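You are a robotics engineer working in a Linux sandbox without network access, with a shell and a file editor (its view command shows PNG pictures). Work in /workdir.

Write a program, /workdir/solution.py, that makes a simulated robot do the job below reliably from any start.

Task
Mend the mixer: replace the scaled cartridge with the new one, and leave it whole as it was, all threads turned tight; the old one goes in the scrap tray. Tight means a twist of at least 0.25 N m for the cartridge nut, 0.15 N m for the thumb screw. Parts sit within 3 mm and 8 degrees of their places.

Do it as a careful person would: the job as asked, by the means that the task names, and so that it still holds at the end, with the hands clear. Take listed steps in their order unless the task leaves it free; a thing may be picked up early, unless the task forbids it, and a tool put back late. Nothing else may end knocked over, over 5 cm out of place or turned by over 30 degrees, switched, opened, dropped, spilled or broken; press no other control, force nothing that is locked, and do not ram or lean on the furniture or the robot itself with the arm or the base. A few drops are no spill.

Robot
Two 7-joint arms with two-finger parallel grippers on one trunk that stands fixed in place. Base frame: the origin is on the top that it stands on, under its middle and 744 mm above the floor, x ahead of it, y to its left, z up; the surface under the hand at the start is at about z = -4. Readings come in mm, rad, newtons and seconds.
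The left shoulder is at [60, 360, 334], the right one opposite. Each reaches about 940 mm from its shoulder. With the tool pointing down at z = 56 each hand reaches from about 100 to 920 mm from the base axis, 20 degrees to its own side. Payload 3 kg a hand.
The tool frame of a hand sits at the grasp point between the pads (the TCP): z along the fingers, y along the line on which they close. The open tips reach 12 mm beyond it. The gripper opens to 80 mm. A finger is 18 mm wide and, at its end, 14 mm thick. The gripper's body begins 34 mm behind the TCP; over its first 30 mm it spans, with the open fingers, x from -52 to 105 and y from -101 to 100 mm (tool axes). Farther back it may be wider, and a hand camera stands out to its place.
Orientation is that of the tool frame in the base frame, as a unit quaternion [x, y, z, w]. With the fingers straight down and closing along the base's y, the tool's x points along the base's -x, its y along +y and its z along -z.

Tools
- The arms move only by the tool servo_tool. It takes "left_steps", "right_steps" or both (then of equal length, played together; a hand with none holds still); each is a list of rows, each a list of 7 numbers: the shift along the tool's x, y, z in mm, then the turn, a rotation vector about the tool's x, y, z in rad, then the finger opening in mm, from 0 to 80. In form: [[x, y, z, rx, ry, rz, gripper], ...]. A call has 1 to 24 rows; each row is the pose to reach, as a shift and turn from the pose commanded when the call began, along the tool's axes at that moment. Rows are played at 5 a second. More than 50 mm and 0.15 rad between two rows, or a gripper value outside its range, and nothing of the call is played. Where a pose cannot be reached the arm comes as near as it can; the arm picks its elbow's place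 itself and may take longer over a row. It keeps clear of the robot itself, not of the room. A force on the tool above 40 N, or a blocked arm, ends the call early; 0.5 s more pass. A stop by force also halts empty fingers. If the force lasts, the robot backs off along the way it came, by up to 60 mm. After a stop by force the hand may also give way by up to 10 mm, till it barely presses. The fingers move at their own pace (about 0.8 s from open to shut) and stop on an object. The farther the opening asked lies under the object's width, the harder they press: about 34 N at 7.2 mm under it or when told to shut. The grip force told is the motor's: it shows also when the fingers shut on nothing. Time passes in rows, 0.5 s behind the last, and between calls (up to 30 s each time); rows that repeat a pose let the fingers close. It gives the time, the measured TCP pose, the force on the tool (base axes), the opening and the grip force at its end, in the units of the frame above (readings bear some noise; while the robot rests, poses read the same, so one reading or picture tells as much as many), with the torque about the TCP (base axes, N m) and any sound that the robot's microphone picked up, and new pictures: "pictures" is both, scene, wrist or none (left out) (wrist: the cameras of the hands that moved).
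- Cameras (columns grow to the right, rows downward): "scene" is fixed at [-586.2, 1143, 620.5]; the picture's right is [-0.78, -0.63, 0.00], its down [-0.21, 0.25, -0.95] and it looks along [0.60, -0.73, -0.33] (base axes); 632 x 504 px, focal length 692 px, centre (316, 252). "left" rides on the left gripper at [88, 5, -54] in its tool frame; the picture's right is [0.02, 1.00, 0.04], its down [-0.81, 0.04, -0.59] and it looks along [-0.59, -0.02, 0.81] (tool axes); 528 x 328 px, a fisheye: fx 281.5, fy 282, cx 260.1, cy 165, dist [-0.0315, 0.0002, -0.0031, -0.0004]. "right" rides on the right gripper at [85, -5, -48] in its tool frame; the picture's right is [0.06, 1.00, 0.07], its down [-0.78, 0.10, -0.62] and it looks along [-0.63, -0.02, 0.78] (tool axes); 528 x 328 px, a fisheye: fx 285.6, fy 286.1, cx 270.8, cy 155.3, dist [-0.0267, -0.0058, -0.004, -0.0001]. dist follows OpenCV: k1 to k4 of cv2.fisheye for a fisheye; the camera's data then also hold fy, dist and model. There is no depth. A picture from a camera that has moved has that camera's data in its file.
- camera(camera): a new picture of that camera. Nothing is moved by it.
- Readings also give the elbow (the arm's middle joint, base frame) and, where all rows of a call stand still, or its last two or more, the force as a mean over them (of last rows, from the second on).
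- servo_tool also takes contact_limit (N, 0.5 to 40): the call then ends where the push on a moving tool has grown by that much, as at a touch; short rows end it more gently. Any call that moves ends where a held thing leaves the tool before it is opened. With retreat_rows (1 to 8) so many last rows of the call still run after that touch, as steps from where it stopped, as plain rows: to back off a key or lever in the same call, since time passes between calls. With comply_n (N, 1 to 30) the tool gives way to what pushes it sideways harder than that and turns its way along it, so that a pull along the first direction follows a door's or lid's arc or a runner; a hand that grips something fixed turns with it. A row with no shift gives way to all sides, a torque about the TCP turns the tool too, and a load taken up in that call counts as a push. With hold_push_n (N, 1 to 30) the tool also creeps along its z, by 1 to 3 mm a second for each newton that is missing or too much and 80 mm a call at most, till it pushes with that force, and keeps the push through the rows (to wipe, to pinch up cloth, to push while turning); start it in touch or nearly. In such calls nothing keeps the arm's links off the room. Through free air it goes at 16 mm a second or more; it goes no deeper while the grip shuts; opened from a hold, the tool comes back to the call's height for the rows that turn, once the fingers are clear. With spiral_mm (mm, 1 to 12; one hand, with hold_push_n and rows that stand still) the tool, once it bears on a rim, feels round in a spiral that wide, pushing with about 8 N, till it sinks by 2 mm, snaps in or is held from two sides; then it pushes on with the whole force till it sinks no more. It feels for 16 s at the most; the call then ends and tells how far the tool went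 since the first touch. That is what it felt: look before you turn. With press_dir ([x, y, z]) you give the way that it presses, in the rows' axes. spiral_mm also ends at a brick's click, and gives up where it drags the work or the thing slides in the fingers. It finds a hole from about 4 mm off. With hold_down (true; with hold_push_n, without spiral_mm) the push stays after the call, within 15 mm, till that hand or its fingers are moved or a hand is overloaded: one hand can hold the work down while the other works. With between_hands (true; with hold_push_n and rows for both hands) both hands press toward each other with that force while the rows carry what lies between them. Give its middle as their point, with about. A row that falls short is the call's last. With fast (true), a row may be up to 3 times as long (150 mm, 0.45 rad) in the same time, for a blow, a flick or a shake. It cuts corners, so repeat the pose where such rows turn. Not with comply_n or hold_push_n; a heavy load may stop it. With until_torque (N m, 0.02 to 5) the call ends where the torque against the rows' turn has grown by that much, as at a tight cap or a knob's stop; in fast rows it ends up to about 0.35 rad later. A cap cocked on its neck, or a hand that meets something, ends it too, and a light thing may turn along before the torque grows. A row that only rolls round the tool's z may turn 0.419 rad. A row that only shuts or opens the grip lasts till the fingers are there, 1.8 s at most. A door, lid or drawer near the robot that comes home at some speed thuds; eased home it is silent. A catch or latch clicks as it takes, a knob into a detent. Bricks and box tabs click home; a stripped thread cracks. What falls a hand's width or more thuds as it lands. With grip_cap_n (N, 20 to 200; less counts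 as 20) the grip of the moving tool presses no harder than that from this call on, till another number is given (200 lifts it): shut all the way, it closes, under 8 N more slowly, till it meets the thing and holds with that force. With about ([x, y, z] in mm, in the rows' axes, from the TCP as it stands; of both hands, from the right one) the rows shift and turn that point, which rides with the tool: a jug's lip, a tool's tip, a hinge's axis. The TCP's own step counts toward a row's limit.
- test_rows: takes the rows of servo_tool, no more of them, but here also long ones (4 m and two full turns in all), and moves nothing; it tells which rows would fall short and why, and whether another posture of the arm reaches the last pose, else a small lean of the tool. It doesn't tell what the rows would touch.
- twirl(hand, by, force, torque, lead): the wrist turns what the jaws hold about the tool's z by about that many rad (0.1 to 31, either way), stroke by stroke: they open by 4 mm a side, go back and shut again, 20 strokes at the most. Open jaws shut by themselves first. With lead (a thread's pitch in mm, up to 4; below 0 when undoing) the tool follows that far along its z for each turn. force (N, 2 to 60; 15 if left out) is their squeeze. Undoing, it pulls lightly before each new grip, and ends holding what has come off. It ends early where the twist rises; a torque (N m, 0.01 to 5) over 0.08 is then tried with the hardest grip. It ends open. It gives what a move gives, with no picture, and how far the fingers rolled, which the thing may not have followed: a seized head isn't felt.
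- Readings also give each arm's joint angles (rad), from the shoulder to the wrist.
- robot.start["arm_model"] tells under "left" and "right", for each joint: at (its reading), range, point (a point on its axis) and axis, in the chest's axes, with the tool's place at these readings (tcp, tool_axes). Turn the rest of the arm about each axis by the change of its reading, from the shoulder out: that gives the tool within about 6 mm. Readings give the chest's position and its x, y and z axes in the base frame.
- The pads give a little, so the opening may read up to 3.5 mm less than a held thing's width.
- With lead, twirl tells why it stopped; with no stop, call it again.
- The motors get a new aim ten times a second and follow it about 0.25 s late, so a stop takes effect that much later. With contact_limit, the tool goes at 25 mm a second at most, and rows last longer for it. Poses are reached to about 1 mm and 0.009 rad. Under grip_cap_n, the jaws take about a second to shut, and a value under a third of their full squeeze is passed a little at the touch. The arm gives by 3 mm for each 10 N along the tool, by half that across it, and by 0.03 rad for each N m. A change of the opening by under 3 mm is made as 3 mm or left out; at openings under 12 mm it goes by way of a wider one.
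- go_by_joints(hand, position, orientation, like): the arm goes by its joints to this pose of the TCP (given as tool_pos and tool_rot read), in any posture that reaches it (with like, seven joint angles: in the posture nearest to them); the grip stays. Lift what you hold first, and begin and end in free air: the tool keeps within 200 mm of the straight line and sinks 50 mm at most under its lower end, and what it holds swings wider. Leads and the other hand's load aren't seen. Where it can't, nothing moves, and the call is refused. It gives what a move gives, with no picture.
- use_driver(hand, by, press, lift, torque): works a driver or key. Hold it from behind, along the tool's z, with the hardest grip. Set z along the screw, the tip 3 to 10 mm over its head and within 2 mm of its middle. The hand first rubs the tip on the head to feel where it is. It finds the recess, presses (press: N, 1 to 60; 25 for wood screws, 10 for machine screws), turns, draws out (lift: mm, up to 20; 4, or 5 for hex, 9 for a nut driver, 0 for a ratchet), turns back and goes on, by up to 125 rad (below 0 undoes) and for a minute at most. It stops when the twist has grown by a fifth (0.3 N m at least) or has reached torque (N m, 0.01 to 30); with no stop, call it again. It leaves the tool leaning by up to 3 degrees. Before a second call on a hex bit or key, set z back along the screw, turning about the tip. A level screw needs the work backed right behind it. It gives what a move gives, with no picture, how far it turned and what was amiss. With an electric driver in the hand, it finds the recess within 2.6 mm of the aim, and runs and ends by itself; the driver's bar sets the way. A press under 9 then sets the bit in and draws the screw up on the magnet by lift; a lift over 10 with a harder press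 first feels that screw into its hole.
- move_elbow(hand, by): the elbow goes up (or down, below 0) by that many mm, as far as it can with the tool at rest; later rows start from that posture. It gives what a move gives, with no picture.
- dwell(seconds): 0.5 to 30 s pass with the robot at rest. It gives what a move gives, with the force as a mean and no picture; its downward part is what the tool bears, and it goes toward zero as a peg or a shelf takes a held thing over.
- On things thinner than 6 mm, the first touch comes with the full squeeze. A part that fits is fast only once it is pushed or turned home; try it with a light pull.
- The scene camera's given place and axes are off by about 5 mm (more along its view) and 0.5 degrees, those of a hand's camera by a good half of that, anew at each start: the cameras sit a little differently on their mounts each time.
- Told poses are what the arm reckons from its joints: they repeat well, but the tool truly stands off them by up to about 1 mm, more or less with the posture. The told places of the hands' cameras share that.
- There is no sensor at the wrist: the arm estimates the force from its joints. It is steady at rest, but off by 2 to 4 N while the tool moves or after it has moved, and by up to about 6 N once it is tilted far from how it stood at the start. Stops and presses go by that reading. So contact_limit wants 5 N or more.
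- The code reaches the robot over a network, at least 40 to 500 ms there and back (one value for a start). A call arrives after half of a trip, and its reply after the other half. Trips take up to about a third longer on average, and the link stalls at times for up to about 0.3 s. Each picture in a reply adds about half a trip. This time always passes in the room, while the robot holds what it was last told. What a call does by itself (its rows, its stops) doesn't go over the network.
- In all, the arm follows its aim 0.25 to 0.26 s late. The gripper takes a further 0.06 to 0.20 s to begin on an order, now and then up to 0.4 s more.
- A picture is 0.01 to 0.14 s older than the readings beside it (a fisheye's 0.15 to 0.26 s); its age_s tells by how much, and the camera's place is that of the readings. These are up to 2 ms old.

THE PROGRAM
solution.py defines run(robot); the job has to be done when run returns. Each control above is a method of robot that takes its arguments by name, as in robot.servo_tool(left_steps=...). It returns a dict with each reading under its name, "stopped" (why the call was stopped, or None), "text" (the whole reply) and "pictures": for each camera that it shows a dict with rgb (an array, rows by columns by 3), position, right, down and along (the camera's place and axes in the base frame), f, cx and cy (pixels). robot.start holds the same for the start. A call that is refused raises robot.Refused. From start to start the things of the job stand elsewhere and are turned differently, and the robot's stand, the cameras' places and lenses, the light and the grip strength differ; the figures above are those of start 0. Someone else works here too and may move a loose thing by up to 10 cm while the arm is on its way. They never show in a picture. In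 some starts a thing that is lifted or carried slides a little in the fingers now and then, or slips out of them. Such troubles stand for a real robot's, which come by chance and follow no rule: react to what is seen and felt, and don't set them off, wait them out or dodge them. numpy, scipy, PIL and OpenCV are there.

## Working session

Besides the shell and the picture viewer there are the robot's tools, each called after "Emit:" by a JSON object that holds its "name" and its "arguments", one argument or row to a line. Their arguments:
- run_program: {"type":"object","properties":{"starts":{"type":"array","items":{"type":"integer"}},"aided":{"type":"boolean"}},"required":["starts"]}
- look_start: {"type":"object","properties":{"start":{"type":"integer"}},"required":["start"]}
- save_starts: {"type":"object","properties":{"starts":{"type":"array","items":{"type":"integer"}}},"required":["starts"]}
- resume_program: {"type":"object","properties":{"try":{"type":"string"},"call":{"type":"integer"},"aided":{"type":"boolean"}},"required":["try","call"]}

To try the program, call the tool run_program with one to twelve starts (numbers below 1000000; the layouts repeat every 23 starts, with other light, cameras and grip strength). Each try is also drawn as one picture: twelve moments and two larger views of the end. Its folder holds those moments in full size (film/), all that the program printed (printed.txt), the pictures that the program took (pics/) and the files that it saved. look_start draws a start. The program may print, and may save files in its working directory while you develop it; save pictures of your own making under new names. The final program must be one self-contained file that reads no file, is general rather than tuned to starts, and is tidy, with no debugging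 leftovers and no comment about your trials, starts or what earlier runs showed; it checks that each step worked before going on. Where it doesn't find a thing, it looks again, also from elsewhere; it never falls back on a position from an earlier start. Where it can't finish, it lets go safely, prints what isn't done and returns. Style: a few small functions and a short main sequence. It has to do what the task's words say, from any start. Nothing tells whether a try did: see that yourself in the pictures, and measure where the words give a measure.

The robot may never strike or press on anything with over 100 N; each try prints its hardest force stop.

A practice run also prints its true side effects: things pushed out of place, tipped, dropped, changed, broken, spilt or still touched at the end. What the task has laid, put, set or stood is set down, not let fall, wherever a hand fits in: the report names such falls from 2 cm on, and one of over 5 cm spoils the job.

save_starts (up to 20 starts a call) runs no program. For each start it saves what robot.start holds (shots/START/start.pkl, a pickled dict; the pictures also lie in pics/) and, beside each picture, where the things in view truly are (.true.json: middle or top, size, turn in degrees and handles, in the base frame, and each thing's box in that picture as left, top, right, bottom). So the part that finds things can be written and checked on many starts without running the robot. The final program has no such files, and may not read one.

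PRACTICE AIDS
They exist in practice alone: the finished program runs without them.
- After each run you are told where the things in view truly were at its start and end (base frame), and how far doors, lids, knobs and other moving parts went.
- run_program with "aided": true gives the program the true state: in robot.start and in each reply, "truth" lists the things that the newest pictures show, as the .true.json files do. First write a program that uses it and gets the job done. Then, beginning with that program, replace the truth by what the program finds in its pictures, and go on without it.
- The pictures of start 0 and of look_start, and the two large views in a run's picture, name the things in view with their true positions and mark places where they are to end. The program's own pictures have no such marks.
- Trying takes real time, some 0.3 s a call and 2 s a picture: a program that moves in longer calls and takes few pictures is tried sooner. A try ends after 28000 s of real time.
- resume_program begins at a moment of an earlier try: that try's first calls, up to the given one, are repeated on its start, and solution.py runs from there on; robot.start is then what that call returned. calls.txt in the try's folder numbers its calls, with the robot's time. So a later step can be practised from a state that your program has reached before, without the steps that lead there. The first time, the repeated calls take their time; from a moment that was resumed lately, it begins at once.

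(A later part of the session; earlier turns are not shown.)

```bash
cd /workdir && for s in 51 74; do echo == $s; cat runs/016_start$s/log.txt | cut -c1-220; done
```

```text
== 51
left [424.8, 467.5, 511.4] [-0.265, -0.55, -0.016, 2.149, -0.007, 1.539, -0.49] None
left [242.6, 693.4, 511.4] [-1.052, -0.548, -0.012, 2.147, -0.007, 1.543, -0.492] None
left [-44.9, 724.5, 511.0] [-1.785, -0.552, -0.051, 2.15, -0.021, 1.541, -0.475] None
left [-106.7, 939.5, 577.2] [-1.745, 0.253, -0.138, 1.1, 0.037, 1.792, -0.52] None
s 1.045751633986928 z0 -3.0
range 0.046666666666666856 4.153333333333333
  22.6 grip p [142.7 163.3 174.2] err [ 0.5 -0.8 -0.2] yaw 2.7 F [ 0.7 -2.5  1.4] Tz 0.04 open 21.7 33.9 []
  25.3 turned 0.7 p [141.5 162.5 174.5] err [-0.7 -1.6  0.1] yaw 238.0 F [-0.2 -6.2  0.4] Tz -0.21 open 21.7 34.0 []
  31.6 grip p [141.6 163.3 174.7] err [-0.3 -0.6 -0.3] yaw 2.7 F [ 0.  -2.6 -1. ] Tz -0.13 open 21.7 34.0 []
  34.3 turned 1.3 p [142.  163.4 175.1] err [ 0.1 -0.5  0.1] yaw 238.0 F [ 1.3 -2.9  0.1] Tz -0.05 open 21.7 34.1 []
  40.3 grip p [142.  163.  175.8] err [ 0.1 -1.   0.2] yaw 2.7 F [-0.6 -3.2  0.3] Tz 0.09 open 21.7 34.2 []
  43.1 turned 2.0 p [142.  162.9 176.1] err [ 0.1 -1.1  0.5] yaw 238.0 F [-0.9 -7.   1.1] Tz -0.04 open 21.7 33.6 []
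  49.3 grip p [141.9 163.2 176.1] err [ 0.  -0.8 -0. ] yaw 2.7 F [-0.9 -3.7 -0.1] Tz -0.12 open 21.4 34.4 []
  52.1 turned 2.6 p [141.9 163.1 176.4] err [ 0.  -0.9  0.3] yaw 238.0 F [-0.5 -5.3  0.1] Tz -0.31 open 21.4 34.1 []
  58.5 grip p [142.6 163.3 176.5] err [ 0.5 -0.8  0.1] yaw 2.7 F [-0.2 -3.2  1.3] Tz 0.12 open 21.4 34.2 []
  61.3 turned 3.3 p [141.6 162.8 177. ] err [-0.5 -1.3  0.6] yaw 238.0 F [-0.9 -5.8  1. ] Tz -0.1 open 21.4 33.4 []
  62.0 pull p [141.6 162.8 177. ] err [-0.5 -1.3 -3.4] yaw 238.0 F [-0.7 -3.2 -7.1] Tz -0.07 open 21.4 34.5 []
         thumb screw [142.0, 164.0, 162.0] yaw 162.0 tilt 0 [148.0, 175.0] rel [ 1.2 -0.3 15. ]
  69.3 grip p [142.5 163.4 176.7] err [ 0.4 -0.7 -0.3] yaw 2.7 F [-0.5 -4.6  0.6] Tz -0.18 open 21.1 34.5 []
  72.1 turned 3.9 p [141.6 162.9 177.2] err [-0.5 -1.2  0.2] yaw 238.0 F [ 0.5 -5.1  2.4] Tz -0.21 open 21.4 33.6 []
  72.8 pull p [141.6 162.9 177.2] err [-0.5 -1.2 -3.8] yaw 238.0 F [ 1.2 -1.9 -8.6] Tz -0.17 open 21.4 34.2 []
         thumb screw [142.0, 164.0, 162.0] yaw 38.0 tilt 0 [149.0, 176.0] rel [ 1.2 -0.2 15.2]
  79.9 grip p [142.2 163.3 177.7] err [ 0.2 -0.8  0.5] yaw 2.7 F [-0.1 -2.7 -0.5] Tz -0.24 open 21.7 34.1 []
  82.6 turned 4.6 p [141.8 163.4 177.8] err [-0.2 -0.7  0.6] yaw 238.0 F [-3.5 -2.4  0.5] Tz -0.17 open 21.7 34.1 []
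  83.4 pull p [141.8 163.6 181.5] err [-0.2 -0.5  0.3] yaw 238.0 F [-0.4  0.7 -1.4] Tz -0.28 open 21.7 34.2 []
         thumb screw [142.0, 164.0, 166.0] yaw -86.0 tilt 0 [153.0, 180.0] rel [ 0.5 -0.1 15.5]
  89.3 handle p [141.8 163.5 151.5] err [-0.1 -0.4 -0.3] yaw 179.0 F [-1.6  0.8 -0.8] Tz 0.02 open 43.4 33.9 []
        grip mixer handle [107.0, 165.0, 147.0] yaw -91.0 tilt 4 [133.0, 161.0] rel [-34.8  -0.7   4.4]
        grip thumb screw [142.0, 164.0, 163.0] yaw -84.0 tilt 0 [149.0, 176.0] rel [  0.2  -0.5 -11.5]
        low mixer handle [375.0, -16.0, 15.0] yaw -90.0 tilt 4 [1.0, 29.0] rel [-35.2   0.7   4.2]
   stop: stopped in row 7 (right hand): the force on the tool changed by as much as was asked; the commanded 
  97.2 put p [410.4 -15.6  10.6] err [0. 0. 0.] yaw 180.3 F [ 0.   0.8 -0.3] Tz 0.04 open 43.4 34.1 ["stopped in row 7 (right hand): the force on the tool changed by as much as was asked; the commanded pose now lies on t
        parked mixer handle [376.0, -16.0, 7.0] yaw -89.0 tilt 0 [-3.0, 18.0] rel [-33.4  -0.3  48.3]
 106.9 shroud p [141.9 164.1 127. ] err [-0.1  0.  -0. ] yaw 106.2 F [-1.1 -3.1  0.9] Tz -0.05 open 48.7 33.9 []
        grip tap shroud [142.0, 164.0, 124.0] yaw -91.0 tilt 0 [112.0, 137.0] rel [ 0.1 -0.1  3. ]
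        low tap shroud [420.0, -117.0, 17.0] yaw -91.0 tilt 0 [4.0, 30.0] rel [0.8 0.  2.9]
   stop: stopped in row 7 (right hand): the force on the tool changed by as much as was asked; the commanded 
 116.4 put p [ 419.8 -116.5   12.2] err [0. 0. 0.] yaw 106.1 F [ 0.4 -0.5 -0.7] Tz 0.11 open 48.7 33.8 ["stopped in row 7 (right hand): the force on the tool changed by as much as was asked; the commanded pose now lies o
        parked tap shroud [421.0, -117.0, 9.0] yaw -91.0 tilt 0 [-3.0, 22.0] rel [ 0.6 -1.2 48.4]
 125.5 ring p [142.  163.5 136.9] err [ 0.1 -0.5 -0.2] yaw 106.2 F [-0.3  0.2 -0.3] Tz -0.22 open 33.2 34.2 []
        grip limiter ring [142.0, 164.0, 128.0] yaw -91.0 tilt 0 [123.0, 133.0] rel [-0.4 -0.2  8.9]
        low limiter ring [421.0, -196.0, 8.0] yaw -91.0 tilt 1 [3.0, 13.0] rel [0.8 0.2 8.8]
   stop: stopped in row 5 (right hand): the force on the tool changed by as much as was asked; the commanded 
 134.3 put p [ 420.4 -195.2   10.8] err [0. 0. 0.] yaw 106.0 F [ 1.3 -0.2 -0.6] Tz 0.01 open 33.2 33.8 ["stopped in row 5 (right hand): the force on the tool changed by as much as was asked; the commanded pose now lies o
        parked limiter ring [421.0, -196.0, 2.0] yaw -91.0 tilt 0 [-3.0, 6.0] rel [ 0.8 -0.6 53. ]
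range 0.046666666666666856 4.153333333333333
 147.7 grip p [142.4 163.2 127.5] err [ 0.3 -0.7  0.2] yaw 2.7 F [-0.3  0.2 -1.1] Tz -0.21 open 38.8 33.9 []
 150.4 turned 0.7 p [142.5 163.8 128. ] err [ 0.4 -0.1  0.7] yaw 238.0 F [-1.7 -1.3 -1.2] Tz -0.13 open 38.4 34.0 []
 156.9 grip p [141.6 163.2 128.5] err [-0.4 -0.9  0.1] yaw 2.7 F [ 0.4  1.9 -1. ] Tz -0.12 open 39.1 34.1 []
 159.7 turned 1.3 p [142.1 163.3 129.3] err [ 0.1 -0.8  0.9] yaw 238.0 F [ 0.1 -3.7  1.2] Tz -0.13 open 39.1 33.3 []
 166.1 grip p [142.1 163.4 129.1] err [ 0.1 -0.5 -0. ] yaw 2.7 F [-0.5 -3.3  1.3] Tz -0.14 open 38.4 33.4 []
 169.0 turned 2.0 p [141.9 163.1 129.9] err [-0.1 -0.8  0.8] yaw 238.0 F [ 2.  -5.   3.3] Tz -0.18 open 38.4 34.1 []
 175.4 grip p [141.7 163.3 130. ] err [-0.2 -0.5 -0.1] yaw 2.7 F [0.2 0.4 0.8] Tz -0.2 open 38.8 33.8 []
 178.2 turned 2.6 p [141.8 163.8 130.8] err [-0.1  0.   0.7] yaw 238.0 F [ 0.4 -1.3  1.5] Tz -0.07 open 38.8 34.2 []
 184.7 grip p [141.7 163.7 131.2] err [-0.2 -0.3  0.1] yaw 2.7 F [ 0.1  0.2 -0.5] Tz -0.14 open 38.8 34.3 []
 187.4 turned 3.3 p [141.9 163.5 130.9] err [-0.  -0.5 -0.2] yaw 238.0 F [-1.4 -0.3 -1.2] Tz -0.32 open 38.8 33.3 []
 188.2 pull p [141.8 163.6 134.8] err [-0.1 -0.4 -0.3] yaw 238.0 F [ 0.  -1.2 -0.4] Tz -0.13 open 38.8 33.8 []
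         cartridge nut [142.0, 164.0, 121.0] yaw -2.0 tilt 0 [111.0, 131.0] rel [ 0.4 -0.  13.8]
        low cartridge nut [340.0, -155.0, 15.0] yaw -133.0 tilt 1 [5.0, 25.0] rel [-0.1 -0.2 14.2]
   stop: stopped in row 6 (right hand): the force on the tool changed by as much as was asked; the commanded 
 197.9 put p [ 340.1 -155.7   20.9] err [0. 0. 0.] yaw 106.3 F [0.6 0.1 2. ] Tz -0.01 open 38.8 34.1 ["stopped in row 6 (right hand): the force on the tool changed by as much as was asked; the commanded pose now lies on 
        parked cartridge nut [341.0, -156.0, 7.0] yaw -133.0 tilt 0 [-3.0, 17.0] rel [ 0.3 -0.8 58.2]
 206.9 old p [142.3 164.6 145.2] err [ 0.2  0.4 -0.8] yaw 89.0 F [-0.5 -0.4 -0.1] Tz 0.02 open 9.3 33.8 []
        grip scaled cartridge [143.0, 164.0, 109.0] yaw -91.0 tilt 0 [64.0, 154.0] rel [ 0.5 -0.7 36.2]
        low scaled cartridge [136.0, -66.0, 54.0] yaw -91.0 tilt 0 [9.0, 99.0] rel [ 0.3  0.4 35.8]
   stop: stopped in row 6 (right hand): the force on the tool changed by as much as was asked; the commanded 
 214.2 put p [135.4 -65.6  82. ] err [0. 0. 0.] yaw 89.1 F [-0.7 -0.6  4.2] Tz -0.02 open 9.3 34.2 ["stopped in row 6 (right hand): the force on the tool changed by as much as was asked; the commanded pose now lies on th
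        parked scaled cartridge [135.0, -66.0, 46.0] yaw -91.0 tilt 0 [1.0, 91.0] rel [ 0.5  0.7 80.5]
        new new cartridge [361.0, 203.0, 42.0] yaw 14.0 tilt 0 [-3.0, 87.0] rel [-0.   0.  80.5]
 223.7 new p [361.1 202.8  79.5] err [-0.1 -0.1 -0.1] yaw 104.0 F [-0.3 -0.7 -0.5] Tz 0.1 open 14.6 34.3 []
        grip new cartridge [362.0, 203.0, 42.0] yaw 14.0 tilt 0 [-3.0, 87.0] rel [-0.2 -0.9 37.5]
        above new cartridge [142.0, 164.0, 169.0] yaw 89.0 tilt 0 [124.0, 214.0] rel [ 0.1 -0.  36.9]
 235.4 fit want 145.9 p [142.  164.9 146.7] err [0.  0.6 4.7] yaw 179.0 F [ 1.6 -6.3 18.9] Tz -0.01 open 14.6 33.9 []
        fitted new cartridge [142.0, 165.0, 110.0] yaw 89.0 tilt 1 [65.0, 155.0] rel [-0.1 -0.2 36.7]
        top new cartridge [142.0, 165.0, 110.0] yaw 89.0 tilt 1 [65.0, 155.0] rel [ 0.3 -0.7 66.5]
        fetch cartridge nut [341.0, -156.0, 7.0] yaw -133.0 tilt 0 [-3.0, 17.0] rel [ 1.5 -1.2 57.7]
 247.9 got p [ 340.9 -156.2   20.1] err [-0.1 -0.1 -0.6] yaw 106.2 F [-0.1 -0.2  0.7] Tz -0.08 open 38.4 33.8 []
        above cartridge nut [141.0, 165.0, 170.0] yaw -132.0 tilt 0 [160.0, 180.0] rel [-0.9 -0.4 11.7]
   stop: stopped in row 19 (right hand): the force on the tool changed by as much as was asked; the commanded
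 259.7 fit want 132.4 p [141.9 162.9 131.2] err [0. 0. 0.] yaw 106.5 F [ 0.2 -0.4  0.1] Tz 0.03 open 38.4 34.4 ["stopped in row 19 (right hand): the force on the tool changed by as much as was asked; the commanded pose n
        fitted cartridge nut [142.0, 164.0, 120.0] yaw -132.0 tilt 0 [110.0, 130.0] rel [-1.1 -0.4 11.2]
 266.4 grip p [142.2 164.3 132.7] err [0.3 0.1 0.2] yaw 238.0 F [ 0.1 -0.7 -0.1] Tz -0.23 open 38.4 34.0 []
 273.5 turned 0.65 p [141.4 162.5 129.5] err [-0.5 -1.7 -1. ] yaw 2.7 F [-0.4 -4.7 -1.1] Tz -0.1 open 38.4 34.2 []
        scr cartridge nut [142.0, 164.0, 116.0] yaw -8.0 tilt 0 [106.0, 126.0] rel [-0.7  1.5 13.5]
 280.0 grip p [142.7 163.6 131.2] err [ 0.8 -0.3 -0.2] yaw 238.0 F [ 1.8 -2.   1.1] Tz -0.18 open 38.8 34.2 []
 287.5 turned 1.31 p [141.6 162.7 130.5] err [-0.3 -1.2  1.1] yaw 2.7 F [-0.8 -6.4  2.7] Tz -0.19 open 38.8 33.8 []
        scr cartridge nut [142.0, 164.0, 115.0] yaw 117.0 tilt 0 [105.0, 125.0] rel [-0.4  1.3 15.5]
 294.2 grip p [142.9 163.8 130.3] err [ 0.8 -0.3 -0.1] yaw 238.0 F [ 0.9 -2.4  0.4] Tz -0.04 open 38.4 34.3 []
 299.7 turned 1.96 p [141.3 162.5 129.5] err [-0.8 -1.7  1.1] yaw 2.7 F [-2.3 -9.9  5.2] Tz -0.08 open 38.4 33.9 []
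        scr cartridge nut [142.0, 164.0, 114.0] yaw -118.0 tilt 0 [104.0, 124.0] rel [-0.7  1.5 15.5]
 306.5 grip p [142.5 163.7 129.3] err [ 0.6 -0.4 -0.1] yaw 238.0 F [ 1.8 -1.7  0.9] Tz -0.01 open 38.4 34.6 []
   stop: stopped in row 21 (right hand): the torque grew by the amount asked; the commanded pose is now the m
 311.9 turned 2.56 p [142.9 162.8 128.5] err [0. 0. 0.] yaw 22.7 F [-0.2  0.2  0.5] Tz -0.22 open 38.4 33.6 ['stopped in row 21 (right hand): the torque grew by the amount asked; the commanded pose is now the measured on
        scr cartridge nut [142.0, 164.0, 113.0] yaw 35.0 tilt 0 [103.0, 123.0] rel [ 0.3  1.5 15.5]
 317.7 more p [142.1 162.7 128.4] err [-0.8 -0.1 -0.1] yaw 116.9 F [-2.6 -2.7  0.5] Tz 0.17 open 38.4 33.6 []
 318.9 more p [142.  162.9 128.4] err [-0.9  0.1 -0.1] yaw 113.4 F [-1.6 -3.7 -0.3] Tz 0.41 open 38.4 33.9 []
 320.2 more p [142.  162.8 128.5] err [-0.9  0.   0. ] yaw 110.0 F [-2.4 -4.1  1.2] Tz 0.58 open 38.4 33.5 []
 321.4 more p [142.1 162.7 128.5] err [-0.8 -0.1  0. ] yaw 106.6 F [-3.6 -3.5 -0.1] Tz 0.38 open 38.4 33.5 []
 322.5 more p [142.1 162.9 128.6] err [-0.8  0.1  0.1] yaw 103.1 F [-4.1 -2.1 -1.2] Tz 0.25 open 38.8 34.4 []
 323.7 more p [142.1 162.9 128.6] err [-0.8  0.1  0.1] yaw 99.7 F [-4.5 -3.3  0.6] Tz 0.4 open 38.8 33.7 []
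 324.8 more p [142.  163.  128.5] err [-0.9  0.2  0. ] yaw 96.3 F [-1.9 -3.5  0.7] Tz 0.23 open 38.4 33.7 []
 326.0 more p [142.1 163.2 128.5] err [-0.8  0.4  0. ] yaw 92.8 F [-4.  -1.8 -0.5] Tz 0.27 open 38.4 32.9 []
 327.1 more p [142.3 163.4 128.3] err [-0.6  0.6 -0.2] yaw 89.4 F [-4.2 -3.4  0. ] Tz 0.22 open 38.4 33.5 []
 328.3 more p [142.4 163.2 128.3] err [-0.5  0.4 -0.2] yaw 85.9 F [-5.1 -2.7  0.3] Tz 0.22 open 38.4 32.7 []
        scr cartridge nut [142.0, 164.0, 113.0] yaw 34.0 tilt 0 [103.0, 123.0] rel [-0.8  0.4 15.3]
 329.6  p [143.6 163.2 128.5] err [0.7 0.4 0. ] yaw 85.9 F [ 0.5 -0.9 -0.2] Tz -0.25 open 50.5 0.2 []
        top cartridge nut [142.0, 164.0, 113.0] yaw 34.0 tilt 0 [103.0, 123.0] rel [ 0.5  0.9 66. ]
        fetch limiter ring [421.0, -196.0, 2.0] yaw -91.0 tilt 0 [-3.0, 6.0] rel [ 0.5 -0.5 54.4]
 338.9 got p [ 420.5 -196.8   10.5] err [-0.2 -0.7 -0.2] yaw 106.2 F [0.1 0.3 0.5] Tz -0.06 open 33.2 33.8 []
        above limiter ring [142.0, 166.0, 163.0] yaw -91.0 tilt 0 [158.0, 167.0] rel [-1.9  0.   7. ]
   stop: stopped in row 14 (right hand): the force on the tool changed by as much as was asked; the commanded
 349.9 fit want 136.7 p [142.6 162.7 135.2] err [0. 0. 0.] yaw 106.1 F [-0.5 -1.3  0.5] Tz -0.03 open 33.2 34.1 ["stopped in row 14 (right hand): the force on the tool changed by as much as was asked; the commanded pose 
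        fitted limiter ring [142.0, 164.0, 128.0] yaw -91.0 tilt 0 [123.0, 133.0] rel [-1.4  0.2  7.2]
        top limiter ring [142.0, 164.0, 128.0] yaw -91.0 tilt 0 [123.0, 133.0] rel [-0.6  0.3 51.2]
        fetch tap shroud [421.0, -117.0, 9.0] yaw -91.0 tilt 0 [-3.0, 22.0] rel [ 1.  -1.1 48.9]
 360.6 got p [ 421.2 -116.7   12. ] err [ 0.1  0.2 -0.1] yaw 106.2 F [ 0.  -0.6 -1.2] Tz -0.24 open 48.7 34.3 []
        above tap shroud [143.0, 165.0, 173.0] yaw -91.0 tilt 0 [161.0, 186.0] rel [-0.4 -0.5  1.4]
   stop: stopped in row 18 (right hand): the force on the tool changed by as much as was asked; the commanded
 372.1 fit want 127.0 p [142.  163.5 126.5] err [0. 0. 0.] yaw 106.3 F [ 1.4 -2.3  1. ] Tz -0.09 open 48.7 33.9 ["stopped in row 18 (right hand): the force on the tool changed by as much as was asked; the commanded pose 
        fitted tap shroud [142.0, 164.0, 126.0] yaw -90.0 tilt 0 [113.0, 138.0] rel [-0.5 -0.1  0.5]
        top tap shroud [142.0, 163.0, 126.0] yaw -90.0 tilt 0 [113.0, 138.0] rel [ 0.7 -0.2 52.6]
        fetch mixer handle [376.0, -16.0, 7.0] yaw -89.0 tilt 0 [-3.0, 18.0] rel [-34.1   0.1  48.2]
 383.4 got p [410.6 -15.4  10.8] err [-0.4 -0.2  0.2] yaw 180.0 F [ 0.2  0.7 -0.5] Tz -0.03 open 43.1 34.0 []
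        above mixer handle [107.0, 166.0, 170.0] yaw -90.0 tilt 0 [160.0, 181.0] rel [-34.5  -0.3   3.5]
   stop: stopped in row 10 (right hand): the force on the tool changed by as much as was asked; the commanded
 393.8 fit want 151.7 p [142.  163.1 152.8] err [0. 0. 0.] yaw 179.3 F [ 1.  -0.2  0.5] Tz 0.19 open 43.1 33.8 ["stopped in row 10 (right hand): the force on the tool changed by as much as was asked; the commanded pose n
        fitted mixer handle [107.0, 164.0, 149.0] yaw -89.0 tilt 0 [139.0, 160.0] rel [-35.   -0.5   3.9]
        top mixer handle [107.0, 165.0, 148.0] yaw -92.0 tilt 3 [135.0, 161.0] rel [-34.8  -0.8  50. ]
        top thumb screw [142.0, 164.0, 163.0] yaw -83.0 tilt 0 [149.0, 176.0] rel [ 0.2 -0.2 34.9]
 403.4 grip p [143.  164.2 177.7] err [0.8 0.1 0.1] yaw 238.0 F [ 1.1 -1.  -0.8] Tz -0.11 open 21.4 34.2 []
 410.6 turned 0.65 p [141.5 162.8 177.1] err [-0.7 -1.3  1.5] yaw 2.7 F [ -1.8 -10.4   5.6] Tz -0.21 open 21.4 33.7 []
        scr thumb screw [142.0, 164.0, 162.0] yaw 47.0 tilt 0 [148.0, 176.0] rel [-0.6  1.3 15.1]
 416.9 grip p [142.4 163.5 176.5] err [ 0.4 -0.5 -0.4] yaw 238.0 F [ 2.3 -2.  -0.1] Tz -0.19 open 21.4 33.8 []
< truncated lines 135-192 >
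...  2.9]
   stop: stopped in row 5 (right hand): the force on the tool changed by as much as was asked; the commanded 
 139.0 put p [ 419.8 -115.6   12.2] err [0. 0. 0.] yaw 106.3 F [-0.2  0.   1.1] Tz 0.09 open 48.8 38.1 ["stopped in row 5 (right hand): the force on the tool changed by as much as was asked; the commanded pose now lies o
        parked tap shroud [419.0, -116.0, 9.0] yaw -91.0 tilt 0 [-3.0, 22.0] rel [-0.5  0.5 48.2]
 151.8 ring p [142.5 165.  137.1] err [0.4 0.6 0.3] yaw 106.2 F [ 0.7 -0.8  2.2] Tz 0.17 open 33.1 38.0 []
        grip limiter ring [142.0, 164.0, 128.0] yaw -91.0 tilt 0 [123.0, 133.0] rel [0.8 0.7 9.1]
        low limiter ring [419.0, -198.0, 10.0] yaw -91.0 tilt 0 [5.0, 15.0] rel [1.  1.7 9. ]
   stop: stopped in row 7 (right hand): the force on the tool changed by as much as was asked; the commanded 
 162.1 put p [ 420.1 -196.3   10.6] err [0. 0. 0.] yaw 106.3 F [ 0.1 -0.3  0.8] Tz 0.13 open 33.1 38.3 ["stopped in row 7 (right hand): the force on the tool changed by as much as was asked; the commanded pose now lies o
        parked limiter ring [420.0, -197.0, 2.0] yaw -91.0 tilt 0 [-3.0, 6.0] rel [ 0.1 -0.7 53. ]
range 0.046666666666666856 4.153333333333333
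 179.1 grip p [142.8 164.1 127.5] err [0.6 0.  0.3] yaw 2.7 F [-0.1 -1.8  1.4] Tz 0.02 open 38.9 37.8 []
 182.2 turned 0.7 p [143.  164.1 128.3] err [0.8 0.  1.1] yaw 238.0 F [ 2.5 -0.5  1.8] Tz 0.1 open 38.4 36.2 []
 190.2 grip p [142.1 164.1 127.3] err [ 0.   0.2 -0.6] yaw 2.7 F [-2.4  0.3  0. ] Tz 0.02 open 39.1 37.7 []
 193.2 turned 1.3 p [143.4 164.5 127.9] err [1.3 0.6 0. ] yaw 238.0 F [ 2.5  3.3 -0.1] Tz 0.01 open 38.9 37.7 []
 201.2 grip p [141.6 164.2 129. ] err [-0.4  0.4  0. ] yaw 2.7 F [-0.1  0.5  0.2] Tz -0.01 open 38.4 38.1 []
 204.2 turned 2.0 p [143.3 164.8 129.7] err [1.3 1.  0.7] yaw 238.0 F [ 3.5  2.7 -0.3] Tz 0.08 open 38.4 37.8 []
 211.7 grip p [142.2 164.3 130.1] err [0.1 0.3 0. ] yaw 2.7 F [ 0.1 -0.2 -1. ] Tz -0.02 open 38.9 38.2 []
 214.7 turned 2.6 p [142.9 164.4 130.9] err [0.8 0.4 0.8] yaw 238.0 F [1.2 0.7 1.4] Tz 0.18 open 38.9 38.1 []
 222.1 grip p [141.9 164.2 130.8] err [-0.1  0.1 -0.2] yaw 2.7 F [-1.1 -0.4  0.5] Tz -0.1 open 38.4 37.9 []
 225.1 turned 3.3 p [142.8 164.  131.2] err [ 0.8 -0.1  0.2] yaw 238.0 F [ 2.8  1.1 -0.3] Tz 0.01 open 38.4 38.1 []
 226.1 pull p [142.5 163.9 134.4] err [ 0.5 -0.2 -0.6] yaw 238.0 F [ 1.7  1.5 -2.2] Tz 0.0 open 38.4 38.0 []
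         cartridge nut [142.0, 163.0, 121.0] yaw -1.0 tilt 0 [111.0, 131.0] rel [-1.   0.  13.4]
        low cartridge nut [339.0, -156.0, 15.0] yaw -133.0 tilt 1 [5.0, 26.0] rel [-0.5  0.2 13.9]
   stop: stopped in row 7 (right hand): the force on the tool changed by as much as was asked; the commanded 
 238.2 put p [ 340.1 -155.7   19.9] err [0. 0. 0.] yaw 106.0 F [-1.6 -1.3  0. ] Tz 0.07 open 38.4 38.0 ["stopped in row 7 (right hand): the force on the tool changed by as much as was asked; the commanded pose now lies o
        parked cartridge nut [339.0, -156.0, 7.0] yaw -133.0 tilt 0 [-3.0, 17.0] rel [-0.4  0.6 58. ]
 249.6 old p [142.  163.8 145.8] err [ 0.2 -0.1 -0.3] yaw 89.0 F [ 1.4 -0.3  0.2] Tz 0.04 open 9.4 38.1 []
        grip scaled cartridge [142.0, 163.0, 109.0] yaw -91.0 tilt 1 [64.0, 154.0] rel [ 0.8 -0.  36.8]
        low scaled cartridge [135.0, -66.0, 54.0] yaw -91.0 tilt 1 [8.0, 99.0] rel [ 0.1  0.8 36.8]
   stop: stopped in row 6 (right hand): the force on the tool changed by as much as was asked; the commanded 
 259.0 put p [135.5 -65.8  83.1] err [0. 0. 0.] yaw 88.9 F [-0.4  0.8  1.7] Tz 0.02 open 9.4 37.7 ["stopped in row 6 (right hand): the force on the tool changed by as much as was asked; the commanded pose now lies on the
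        parked scaled cartridge [135.0, -66.0, 46.0] yaw -91.0 tilt 0 [1.0, 91.0] rel [ 0.6  0.8 81.9]
        new new cartridge [361.0, 203.0, 42.0] yaw 14.0 tilt 0 [-3.0, 87.0] rel [ 0.7 -0.7 81.3]
 271.2 new p [360.7 202.6  78.8] err [-0.3 -0.4 -0.8] yaw 104.0 F [-1.2 -1.7  0. ] Tz 0.1 open 14.5 37.5 []
        grip new cartridge [360.0, 202.0, 42.0] yaw 14.0 tilt 0 [-3.0, 87.0] rel [ 0.4  0.8 36.8]
        above new cartridge [142.0, 164.0, 169.0] yaw 89.0 tilt 0 [124.0, 214.0] rel [ 0.4  0.8 36.7]
 285.3 fit want 145.9 p [142.5 165.  145.4] err [0.3 0.7 3.8] yaw 179.0 F [ 0.2 -4.9 14.1] Tz 0.09 open 14.5 38.0 []
        fitted new cartridge [142.0, 164.0, 109.0] yaw 89.0 tilt 1 [64.0, 154.0] rel [-0.6  1.  36.4]
        top new cartridge [142.0, 164.0, 109.0] yaw 89.0 tilt 0 [64.0, 154.0] rel [-0.3  0.  68.4]
        fetch cartridge nut [339.0, -156.0, 7.0] yaw -133.0 tilt 0 [-3.0, 17.0] rel [-0.6  1.4 57.4]
 301.6 got p [ 338.8 -155.9   19.7] err [-0.1  0.1 -0.1] yaw 106.2 F [-1.6 -1.1 -0.2] Tz -0.01 open 38.4 37.6 []
        above cartridge nut [143.0, 164.0, 166.0] yaw -131.0 tilt 0 [156.0, 176.0] rel [ 0.2  0.2 16. ]
   stop: stopped in row 18 (right hand): the force on the tool changed by as much as was asked; the commanded
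 313.4 fit want 132.4 p [142.6 164.2 132.9] err [0. 0. 0.] yaw 106.1 F [ 0.8 -0.5  0.3] Tz 0.1 open 38.4 37.9 ["stopped in row 18 (right hand): the force on the tool changed by as much as was asked; the commanded pose no
        fitted cartridge nut [142.0, 164.0, 117.0] yaw -131.0 tilt 0 [107.0, 127.0] rel [ 0.   0.7 15.9]
 322.0 grip p [142.6 163.9 132.8] err [ 0.5 -0.1  0.3] yaw 238.0 F [-0.2 -3.2  0.7] Tz 0.12 open 38.4 37.8 []
 328.3 turned 0.65 p [142.7 163.6 131.6] err [ 0.6 -0.4  1.1] yaw 2.7 F [ 0.2 -6.1  1.7] Tz 0.13 open 38.4 37.7 []
        scr cartridge nut [142.0, 164.0, 116.0] yaw -7.0 tilt 0 [106.0, 126.0] rel [ 0.7  0.5 15.6]
 336.3 grip p [142.5 163.6 131. ] err [ 0.6 -0.3 -0.3] yaw 238.0 F [ 1.6 -4.3  1.8] Tz 0.1 open 38.9 37.7 []
 342.7 turned 1.31 p [143.  163.8 130.3] err [ 1.1 -0.1  1. ] yaw 2.7 F [ 3.3 -0.7  2.1] Tz -0.02 open 38.9 38.0 []
        scr cartridge nut [142.0, 164.0, 115.0] yaw 118.0 tilt 0 [105.0, 125.0] rel [ 1.   0.2 15.3]
 350.6 grip p [142.6 163.9 130. ] err [ 0.6 -0.2 -0.3] yaw 238.0 F [ 0.  -1.2  1.8] Tz -0.01 open 38.6 37.8 []
 357.4 turned 1.96 p [142.6 163.8 128.8] err [ 0.6 -0.3  0.5] yaw 2.7 F [-1.8 -1.6  1.5] Tz 0.1 open 38.6 38.6 []
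        scr cartridge nut [142.0, 164.0, 114.0] yaw -118.0 tilt 0 [104.0, 124.0] rel [ 0.6  0.2 14.8]
 365.4 grip p [142.7 163.8 129.1] err [ 0.6 -0.2 -0.2] yaw 238.0 F [ 1.1 -2.   0. ] Tz 0.02 open 38.9 37.8 []
   stop: stopped in row 21 (right hand): the torque grew by the amount asked; the commanded pose is now the m
 372.2 turned 2.55 p [142.6 163.8 128. ] err [0. 0. 0.] yaw 25.4 F [-2.2 -0.8  1.5] Tz -0.28 open 38.4 38.2 ['stopped in row 21 (right hand): the torque grew by the amount asked; the commanded pose is now the measured on
        scr cartridge nut [142.0, 164.0, 113.0] yaw 36.0 tilt 0 [103.0, 123.0] rel [ 0.5  0.5 15. ]
 378.7 more p [142.7 163.8 128.1] err [0.1 0.  0.1] yaw 116.9 F [ 1.   0.4 -0.7] Tz 0.04 open 38.4 37.0 []
 380.1 more p [142.8 163.6 128.1] err [ 0.2 -0.2  0.1] yaw 113.4 F [ 0.1 -1.5 -0.4] Tz 0.41 open 38.4 36.8 []
 381.5 more p [142.7 163.8 128.1] err [0.1 0.  0.1] yaw 110.0 F [-0.5 -0.7  1. ] Tz 0.71 open 38.6 37.2 []
 382.9 more p [142.7 163.9 128.1] err [0.1 0.1 0.1] yaw 106.6 F [-0.3 -1.1  0.4] Tz 0.58 open 38.9 37.7 []
 384.3 more p [142.8 163.7 128.2] err [ 0.2 -0.1  0.2] yaw 103.1 F [-1.2 -1.   0. ] Tz 0.28 open 38.9 38.4 []
 385.7 more p [142.7 163.9 128.2] err [0.1 0.1 0.2] yaw 99.7 F [ 0.3 -1.4 -1.5] Tz 0.34 open 38.9 37.8 []
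 387.1 more p [142.8 163.8 128.2] err [0.2 0.  0.2] yaw 96.3 F [-0.5 -1.   0.2] Tz 0.27 open 38.6 37.6 []
 388.5 more p [142.7 163.7 128.2] err [ 0.1 -0.1  0.2] yaw 92.8 F [-0.2 -1.   0.7] Tz 0.25 open 38.4 36.6 []
 389.9 more p [142.7 164.  128.2] err [0.1 0.2 0.2] yaw 89.4 F [ 1.5 -0.7  0.2] Tz 0.49 open 38.4 36.4 []
 391.3 more p [142.7 163.8 128.3] err [0.1 0.  0.3] yaw 85.9 F [-0.5 -1.2 -0.5] Tz 0.66 open 38.6 38.3 []
        scr cartridge nut [142.0, 164.0, 113.0] yaw 35.0 tilt 0 [103.0, 123.0] rel [-0.2  0.7 15.3]
 393.1  p [142.7 163.8 128.3] err [0.1 0.  0.3] yaw 85.9 F [ 0.  -1.  -1.2] Tz 0.03 open 50.6 0.1 []
        top cartridge nut [142.0, 164.0, 113.0] yaw 35.0 tilt 0 [103.0, 123.0] rel [-0.3  0.4 65.9]
        fetch limiter ring [420.0, -197.0, 2.0] yaw -91.0 tilt 0 [-3.0, 6.0] rel [ 1.   1.8 53.7]
 405.5 got p [ 420.6 -196.1   10.8] err [0.4 0.6 0.3] yaw 106.2 F [-0.1  0.   0. ] Tz 0.08 open 33.1 37.7 []
        above limiter ring [142.0, 163.0, 163.0] yaw -90.0 tilt 0 [159.0, 168.0] rel [1.6 0.2 8.9]
 417.9 fit want 136.7 p [141.8 165.1 136.4] err [-0.1  0.8  4. ] yaw 106.2 F [-1.7 -0.8 12.5] Tz 0.07 open 33.1 38.1 []
        fitted limiter ring [142.0, 164.0, 128.0] yaw -90.0 tilt 0 [123.0, 133.0] rel [1.1 0.1 8.4]
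        top limiter ring [142.0, 164.0, 128.0] yaw -90.0 tilt 0 [123.0, 133.0] rel [ 0.2 -0.4 48.4]
        fetch tap shroud [419.0, -116.0, 9.0] yaw -91.0 tilt 0 [-3.0, 22.0] rel [ 0.7  1.1 48.8]
 432.3 got p [ 418.2 -116.6   12.5] err [-0.6 -0.6  0.3] yaw 106.2 F [-0.3 -0.4 -0.1] Tz -0.01 open 48.8 38.1 []
        above tap shroud [141.0, 163.0, 172.0] yaw -90.0 tilt 0 [159.0, 185.0] rel [-0.3  1.3  2.4]
   stop: stopped in row 18 (right hand): the force on the tool changed by as much as was asked; the commanded
 444.3 fit want 127.0 p [142.9 164.2 128. ] err [0. 0. 0.] yaw 106.0 F [ 0.  -3.3  0.8] Tz 0.0 open 48.8 37.5 ["stopped in row 18 (right hand): the force on the tool changed by as much as was asked; the commanded pose no
        fitted tap shroud [142.0, 164.0, 126.0] yaw -91.0 tilt 0 [113.0, 138.0] rel [-0.1  0.9  2. ]
        top tap shroud [142.0, 164.0, 126.0] yaw -91.0 tilt 0 [113.0, 138.0] rel [-0.6 -0.3 52.4]
        fetch mixer handle [376.0, -17.0, 7.0] yaw -90.0 tilt 0 [-3.0, 18.0] rel [-34.5   0.5  49.9]
 458.5 got p [411.3 -16.9  12. ] err [0.2 0.1 0.1] yaw 180.0 F [ 0.4 -0.6  1. ] Tz 0.03 open 43.0 37.7 []
        above mixer handle [107.0, 165.0, 165.0] yaw -92.0 tilt 4 [150.0, 180.0] rel [-35.   -0.8   7.6]
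   stop: stopped in row 10 (right hand): the force on the tool changed by as much as was asked; the commanded
 470.8 fit want 151.7 p [141.8 164.6 155.2] err [0. 0. 0.] yaw 179.1 F [ 1.1  0.1 -0.4] Tz 0.01 open 43.0 37.8 ["stopped in row 10 (right hand): the force on the tool changed by as much as was asked; the commanded pose n
        fitted mixer handle [107.0, 166.0, 149.0] yaw -92.0 tilt 0 [139.0, 160.0] rel [-34.8  -0.8   6.1]
        top mixer handle [107.0, 165.0, 148.0] yaw -92.0 tilt 3 [134.0, 161.0] rel [-35.7  -1.1  49.9]
        top thumb screw [142.0, 164.0, 163.0] yaw -83.0 tilt 0 [149.0, 176.0] rel [-0.7 -0.7 35. ]
 483.5 grip p [142.4 163.4 177.7] err [ 0.5 -0.5  0.1] yaw 238.0 F [ 1.8 -0.8 -0.5] Tz 0.05 open 21.2 38.0 []
 490.3 turned 0.65 p [143.  164.  177.1] err [1.1 0.1 1.5] yaw 2.7 F [ 2.3 -3.3  2.6] Tz 0.03 open 21.4 37.5 []
        scr thumb screw [142.0, 164.0, 162.0] yaw 45.0 tilt 0 [148.0, 176.0] rel [ 1.   0.  15.1]
 498.4 grip p [142.2 163.4 176.7] err [ 0.2 -0.5 -0.3] yaw 238.0 F [ 0.6 -2.  -0.4] Tz 0.04 open 21.4 38.4 []
 504.8 turned 1.31 p [143.3 163.8 176.3] err [ 1.3 -0.1  1.3] yaw 2.7 F [ 4.1 -1.8  0.6] Tz 0.06 open 21.4 37.9 []
        scr thumb screw [142.0, 164.0, 161.0] yaw 170.0 tilt 0 [148.0, 175.0] rel [ 1.3  0.3 15.3]
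 512.8 grip p [142.5 163.6 176.3] err [ 0.4 -0.3 -0.2] yaw 238.0 F [-1.2 -0.6  0.2] Tz 0.03 open 21.4 38.1 []
 518.8 turned 1.96 p [143.  164.  175.9] err [0.9 0.1 1.4] yaw 2.7 F [ 4.9 -1.1  1.5] Tz -0.02 open 21.2 37.8 []
        scr thumb screw [142.0, 164.0, 161.0] yaw -66.0 tilt 0 [147.0, 175.0] rel [ 1.1  0.  14.9]
 527.3 grip p [142.4 163.4 175.8] err [ 0.6 -0.5 -0.2] yaw 238.0 F [ 0.8 -1.9 -2.6] Tz -0.03 open 21.6 38.1 []
 534.9 turned 2.61 p [143.  164.1 175.3] err [1.2 0.2 1.3] yaw 2.7 F [ 2.2 -1.   1.9] Tz 0.05 open 21.6 37.5 []
        scr thumb screw [142.0, 164.0, 160.0] yaw 58.0 tilt 0 [147.0, 174.0] rel [ 1.1 -0.1 15.3]
 542.6 grip p [142.3 163.6 175. ] err [ 0.4 -0.4 -0.5] yaw 238.0 F [ 2.5 -2.1  0.9] Tz 0.0 open 21.6 38.4 []
 549.4 turned 3.27 p [142.8 164.  174.6] err [0.9 0.  1.1] yaw 2.7 F [ 4.3 -1.4  1.2] Tz -0.04 open 21.6 37.7 []
        scr thumb screw [142.0, 164.0, 160.0] yaw -177.0 tilt 0 [146.0, 173.0] rel [ 0.9  0.  14.6]
 557.2 grip p [142.6 164.1 175.1] err [0.6 0.1 0.2] yaw 238.0 F [ 1.4 -1.5  0.5] Tz 0.1 open 21.4 38.1 []
 563.3 turned 3.92 p [142.5 164.1 174.6] err [0.5 0.1 1.7] yaw 2.7 F [ 0.5 -3.9  4.2] Tz 0.06 open 21.4 37.9 []
        scr thumb screw [142.0, 164.0, 159.0] yaw -51.0 tilt 0 [146.0, 173.0] rel [ 0.5 -0.1 15.6]
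 570.9 grip p [142.5 164.1 174.7] err [ 0.5  0.1 -0.1] yaw 238.0 F [ 2.  -2.6 -0.3] Tz -0.07 open 21.4 37.9 []
   stop: stopped in row 10 (right hand): the torque grew by the amount asked; the commanded pose is now the m
 575.0 turned 4.18 p [142.6 163.9 174.5] err [0. 0. 0.] yaw 146.0 F [ 1.2 -2.9  0.4] Tz 0.04 open 21.4 38.0 ['stopped in row 10 (right hand): the torque grew by the amount asked; the commanded pose is now the measured on
        scr thumb screw [142.0, 164.0, 159.0] yaw -142.0 tilt 0 [146.0, 173.0] rel [-0.5  0.2 15.5]
 576.9 more p [142.6 163.9 174.5] err [0. 0. 0.] yaw 142.6 F [-0.1 -1.   0.7] Tz 0.02 open 21.4 37.9 []
 578.3 more p [142.6 163.9 174.5] err [0. 0. 0.] yaw 139.2 F [ 0.7 -1.4 -0.9] Tz 0.02 open 21.4 38.4 []
 579.7 more p [142.6 163.9 174.5] err [0. 0. 0.] yaw 135.7 F [-1.9 -2.2  1.1] Tz -0.03 open 21.4 38.1 []
 581.1 more p [142.6 163.9 174.5] err [0. 0. 0.] yaw 132.3 F [ 0.2 -1.1  0.1] Tz -0.1 open 21.4 38.1 []
 582.5 more p [142.6 163.9 174.5] err [0. 0. 0.] yaw 128.8 F [ 0.2 -1.4  0.5] Tz -0.04 open 21.4 37.7 []
 583.9 more p [142.5 163.9 174.5] err [-0.1  0.   0. ] yaw 125.4 F [ 1.7  1.5 -0.7] Tz 0.03 open 21.4 38.2 []
 585.3 more p [142.5 163.9 174.5] err [-0.1  0.   0. ] yaw 122.0 F [ 0.6 -0.9 -1.2] Tz -0.02 open 21.4 38.4 []
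 586.7 more p [142.5 163.8 174.5] err [-0.1 -0.1  0. ] yaw 118.5 F [-0.2 -0.9 -0.7] Tz 0.05 open 21.4 37.6 []
 588.1 more p [142.5 163.8 174.5] err [-0.1 -0.1  0. ] yaw 115.1 F [-1.8 -0.8  0.2] Tz 0.03 open 21.4 37.9 []
 589.5 more p [142.5 163.8 174.5] err [-0.1 -0.1  0. ] yaw 111.7 F [-0.5 -2.3  0.9] Tz 0.13 open 21.4 38.0 []
        scr thumb screw [142.0, 164.0, 159.0] yaw -176.0 tilt 0 [145.0, 173.0] rel [-0.3  0.4 15.5]
 591.5  p [142.5 163.8 174.4] err [-0.1 -0.1 -0.1] yaw 111.7 F [-0.5 -1.4 -0.3] Tz 0.11 open 33.4 0.0 []
        end new cartridge [142.0, 164.0, 109.0] yaw 89.0 tilt 0 [64.0, 153.0] rel [  0.2   0.3 124. ]
        end mixer handle [107.0, 164.0, 149.0] yaw -90.0 tilt 1 [137.0, 160.0] rel [-12.9  32.8  84. ]
        end tap shroud [143.0, 164.0, 126.0] yaw -91.0 tilt 0 [113.0, 138.0] rel [  0.5  -0.7 107. ]
        end thumb screw [142.0, 164.0, 159.0] yaw -176.0 tilt 0 [145.0, 173.0] rel [-0.1  0.2 74. ]
        end scaled cartridge [135.0, -66.0, 46.0] yaw -91.0 tilt 0 [1.0, 91.0] rel [211.8  91.5 185.7]
        end screw rest [130.0, 507.0, 7.0] yaw -58.0 tilt 0 [-3.0, 18.0] rel [-322.5 -114.8  227.9]
```

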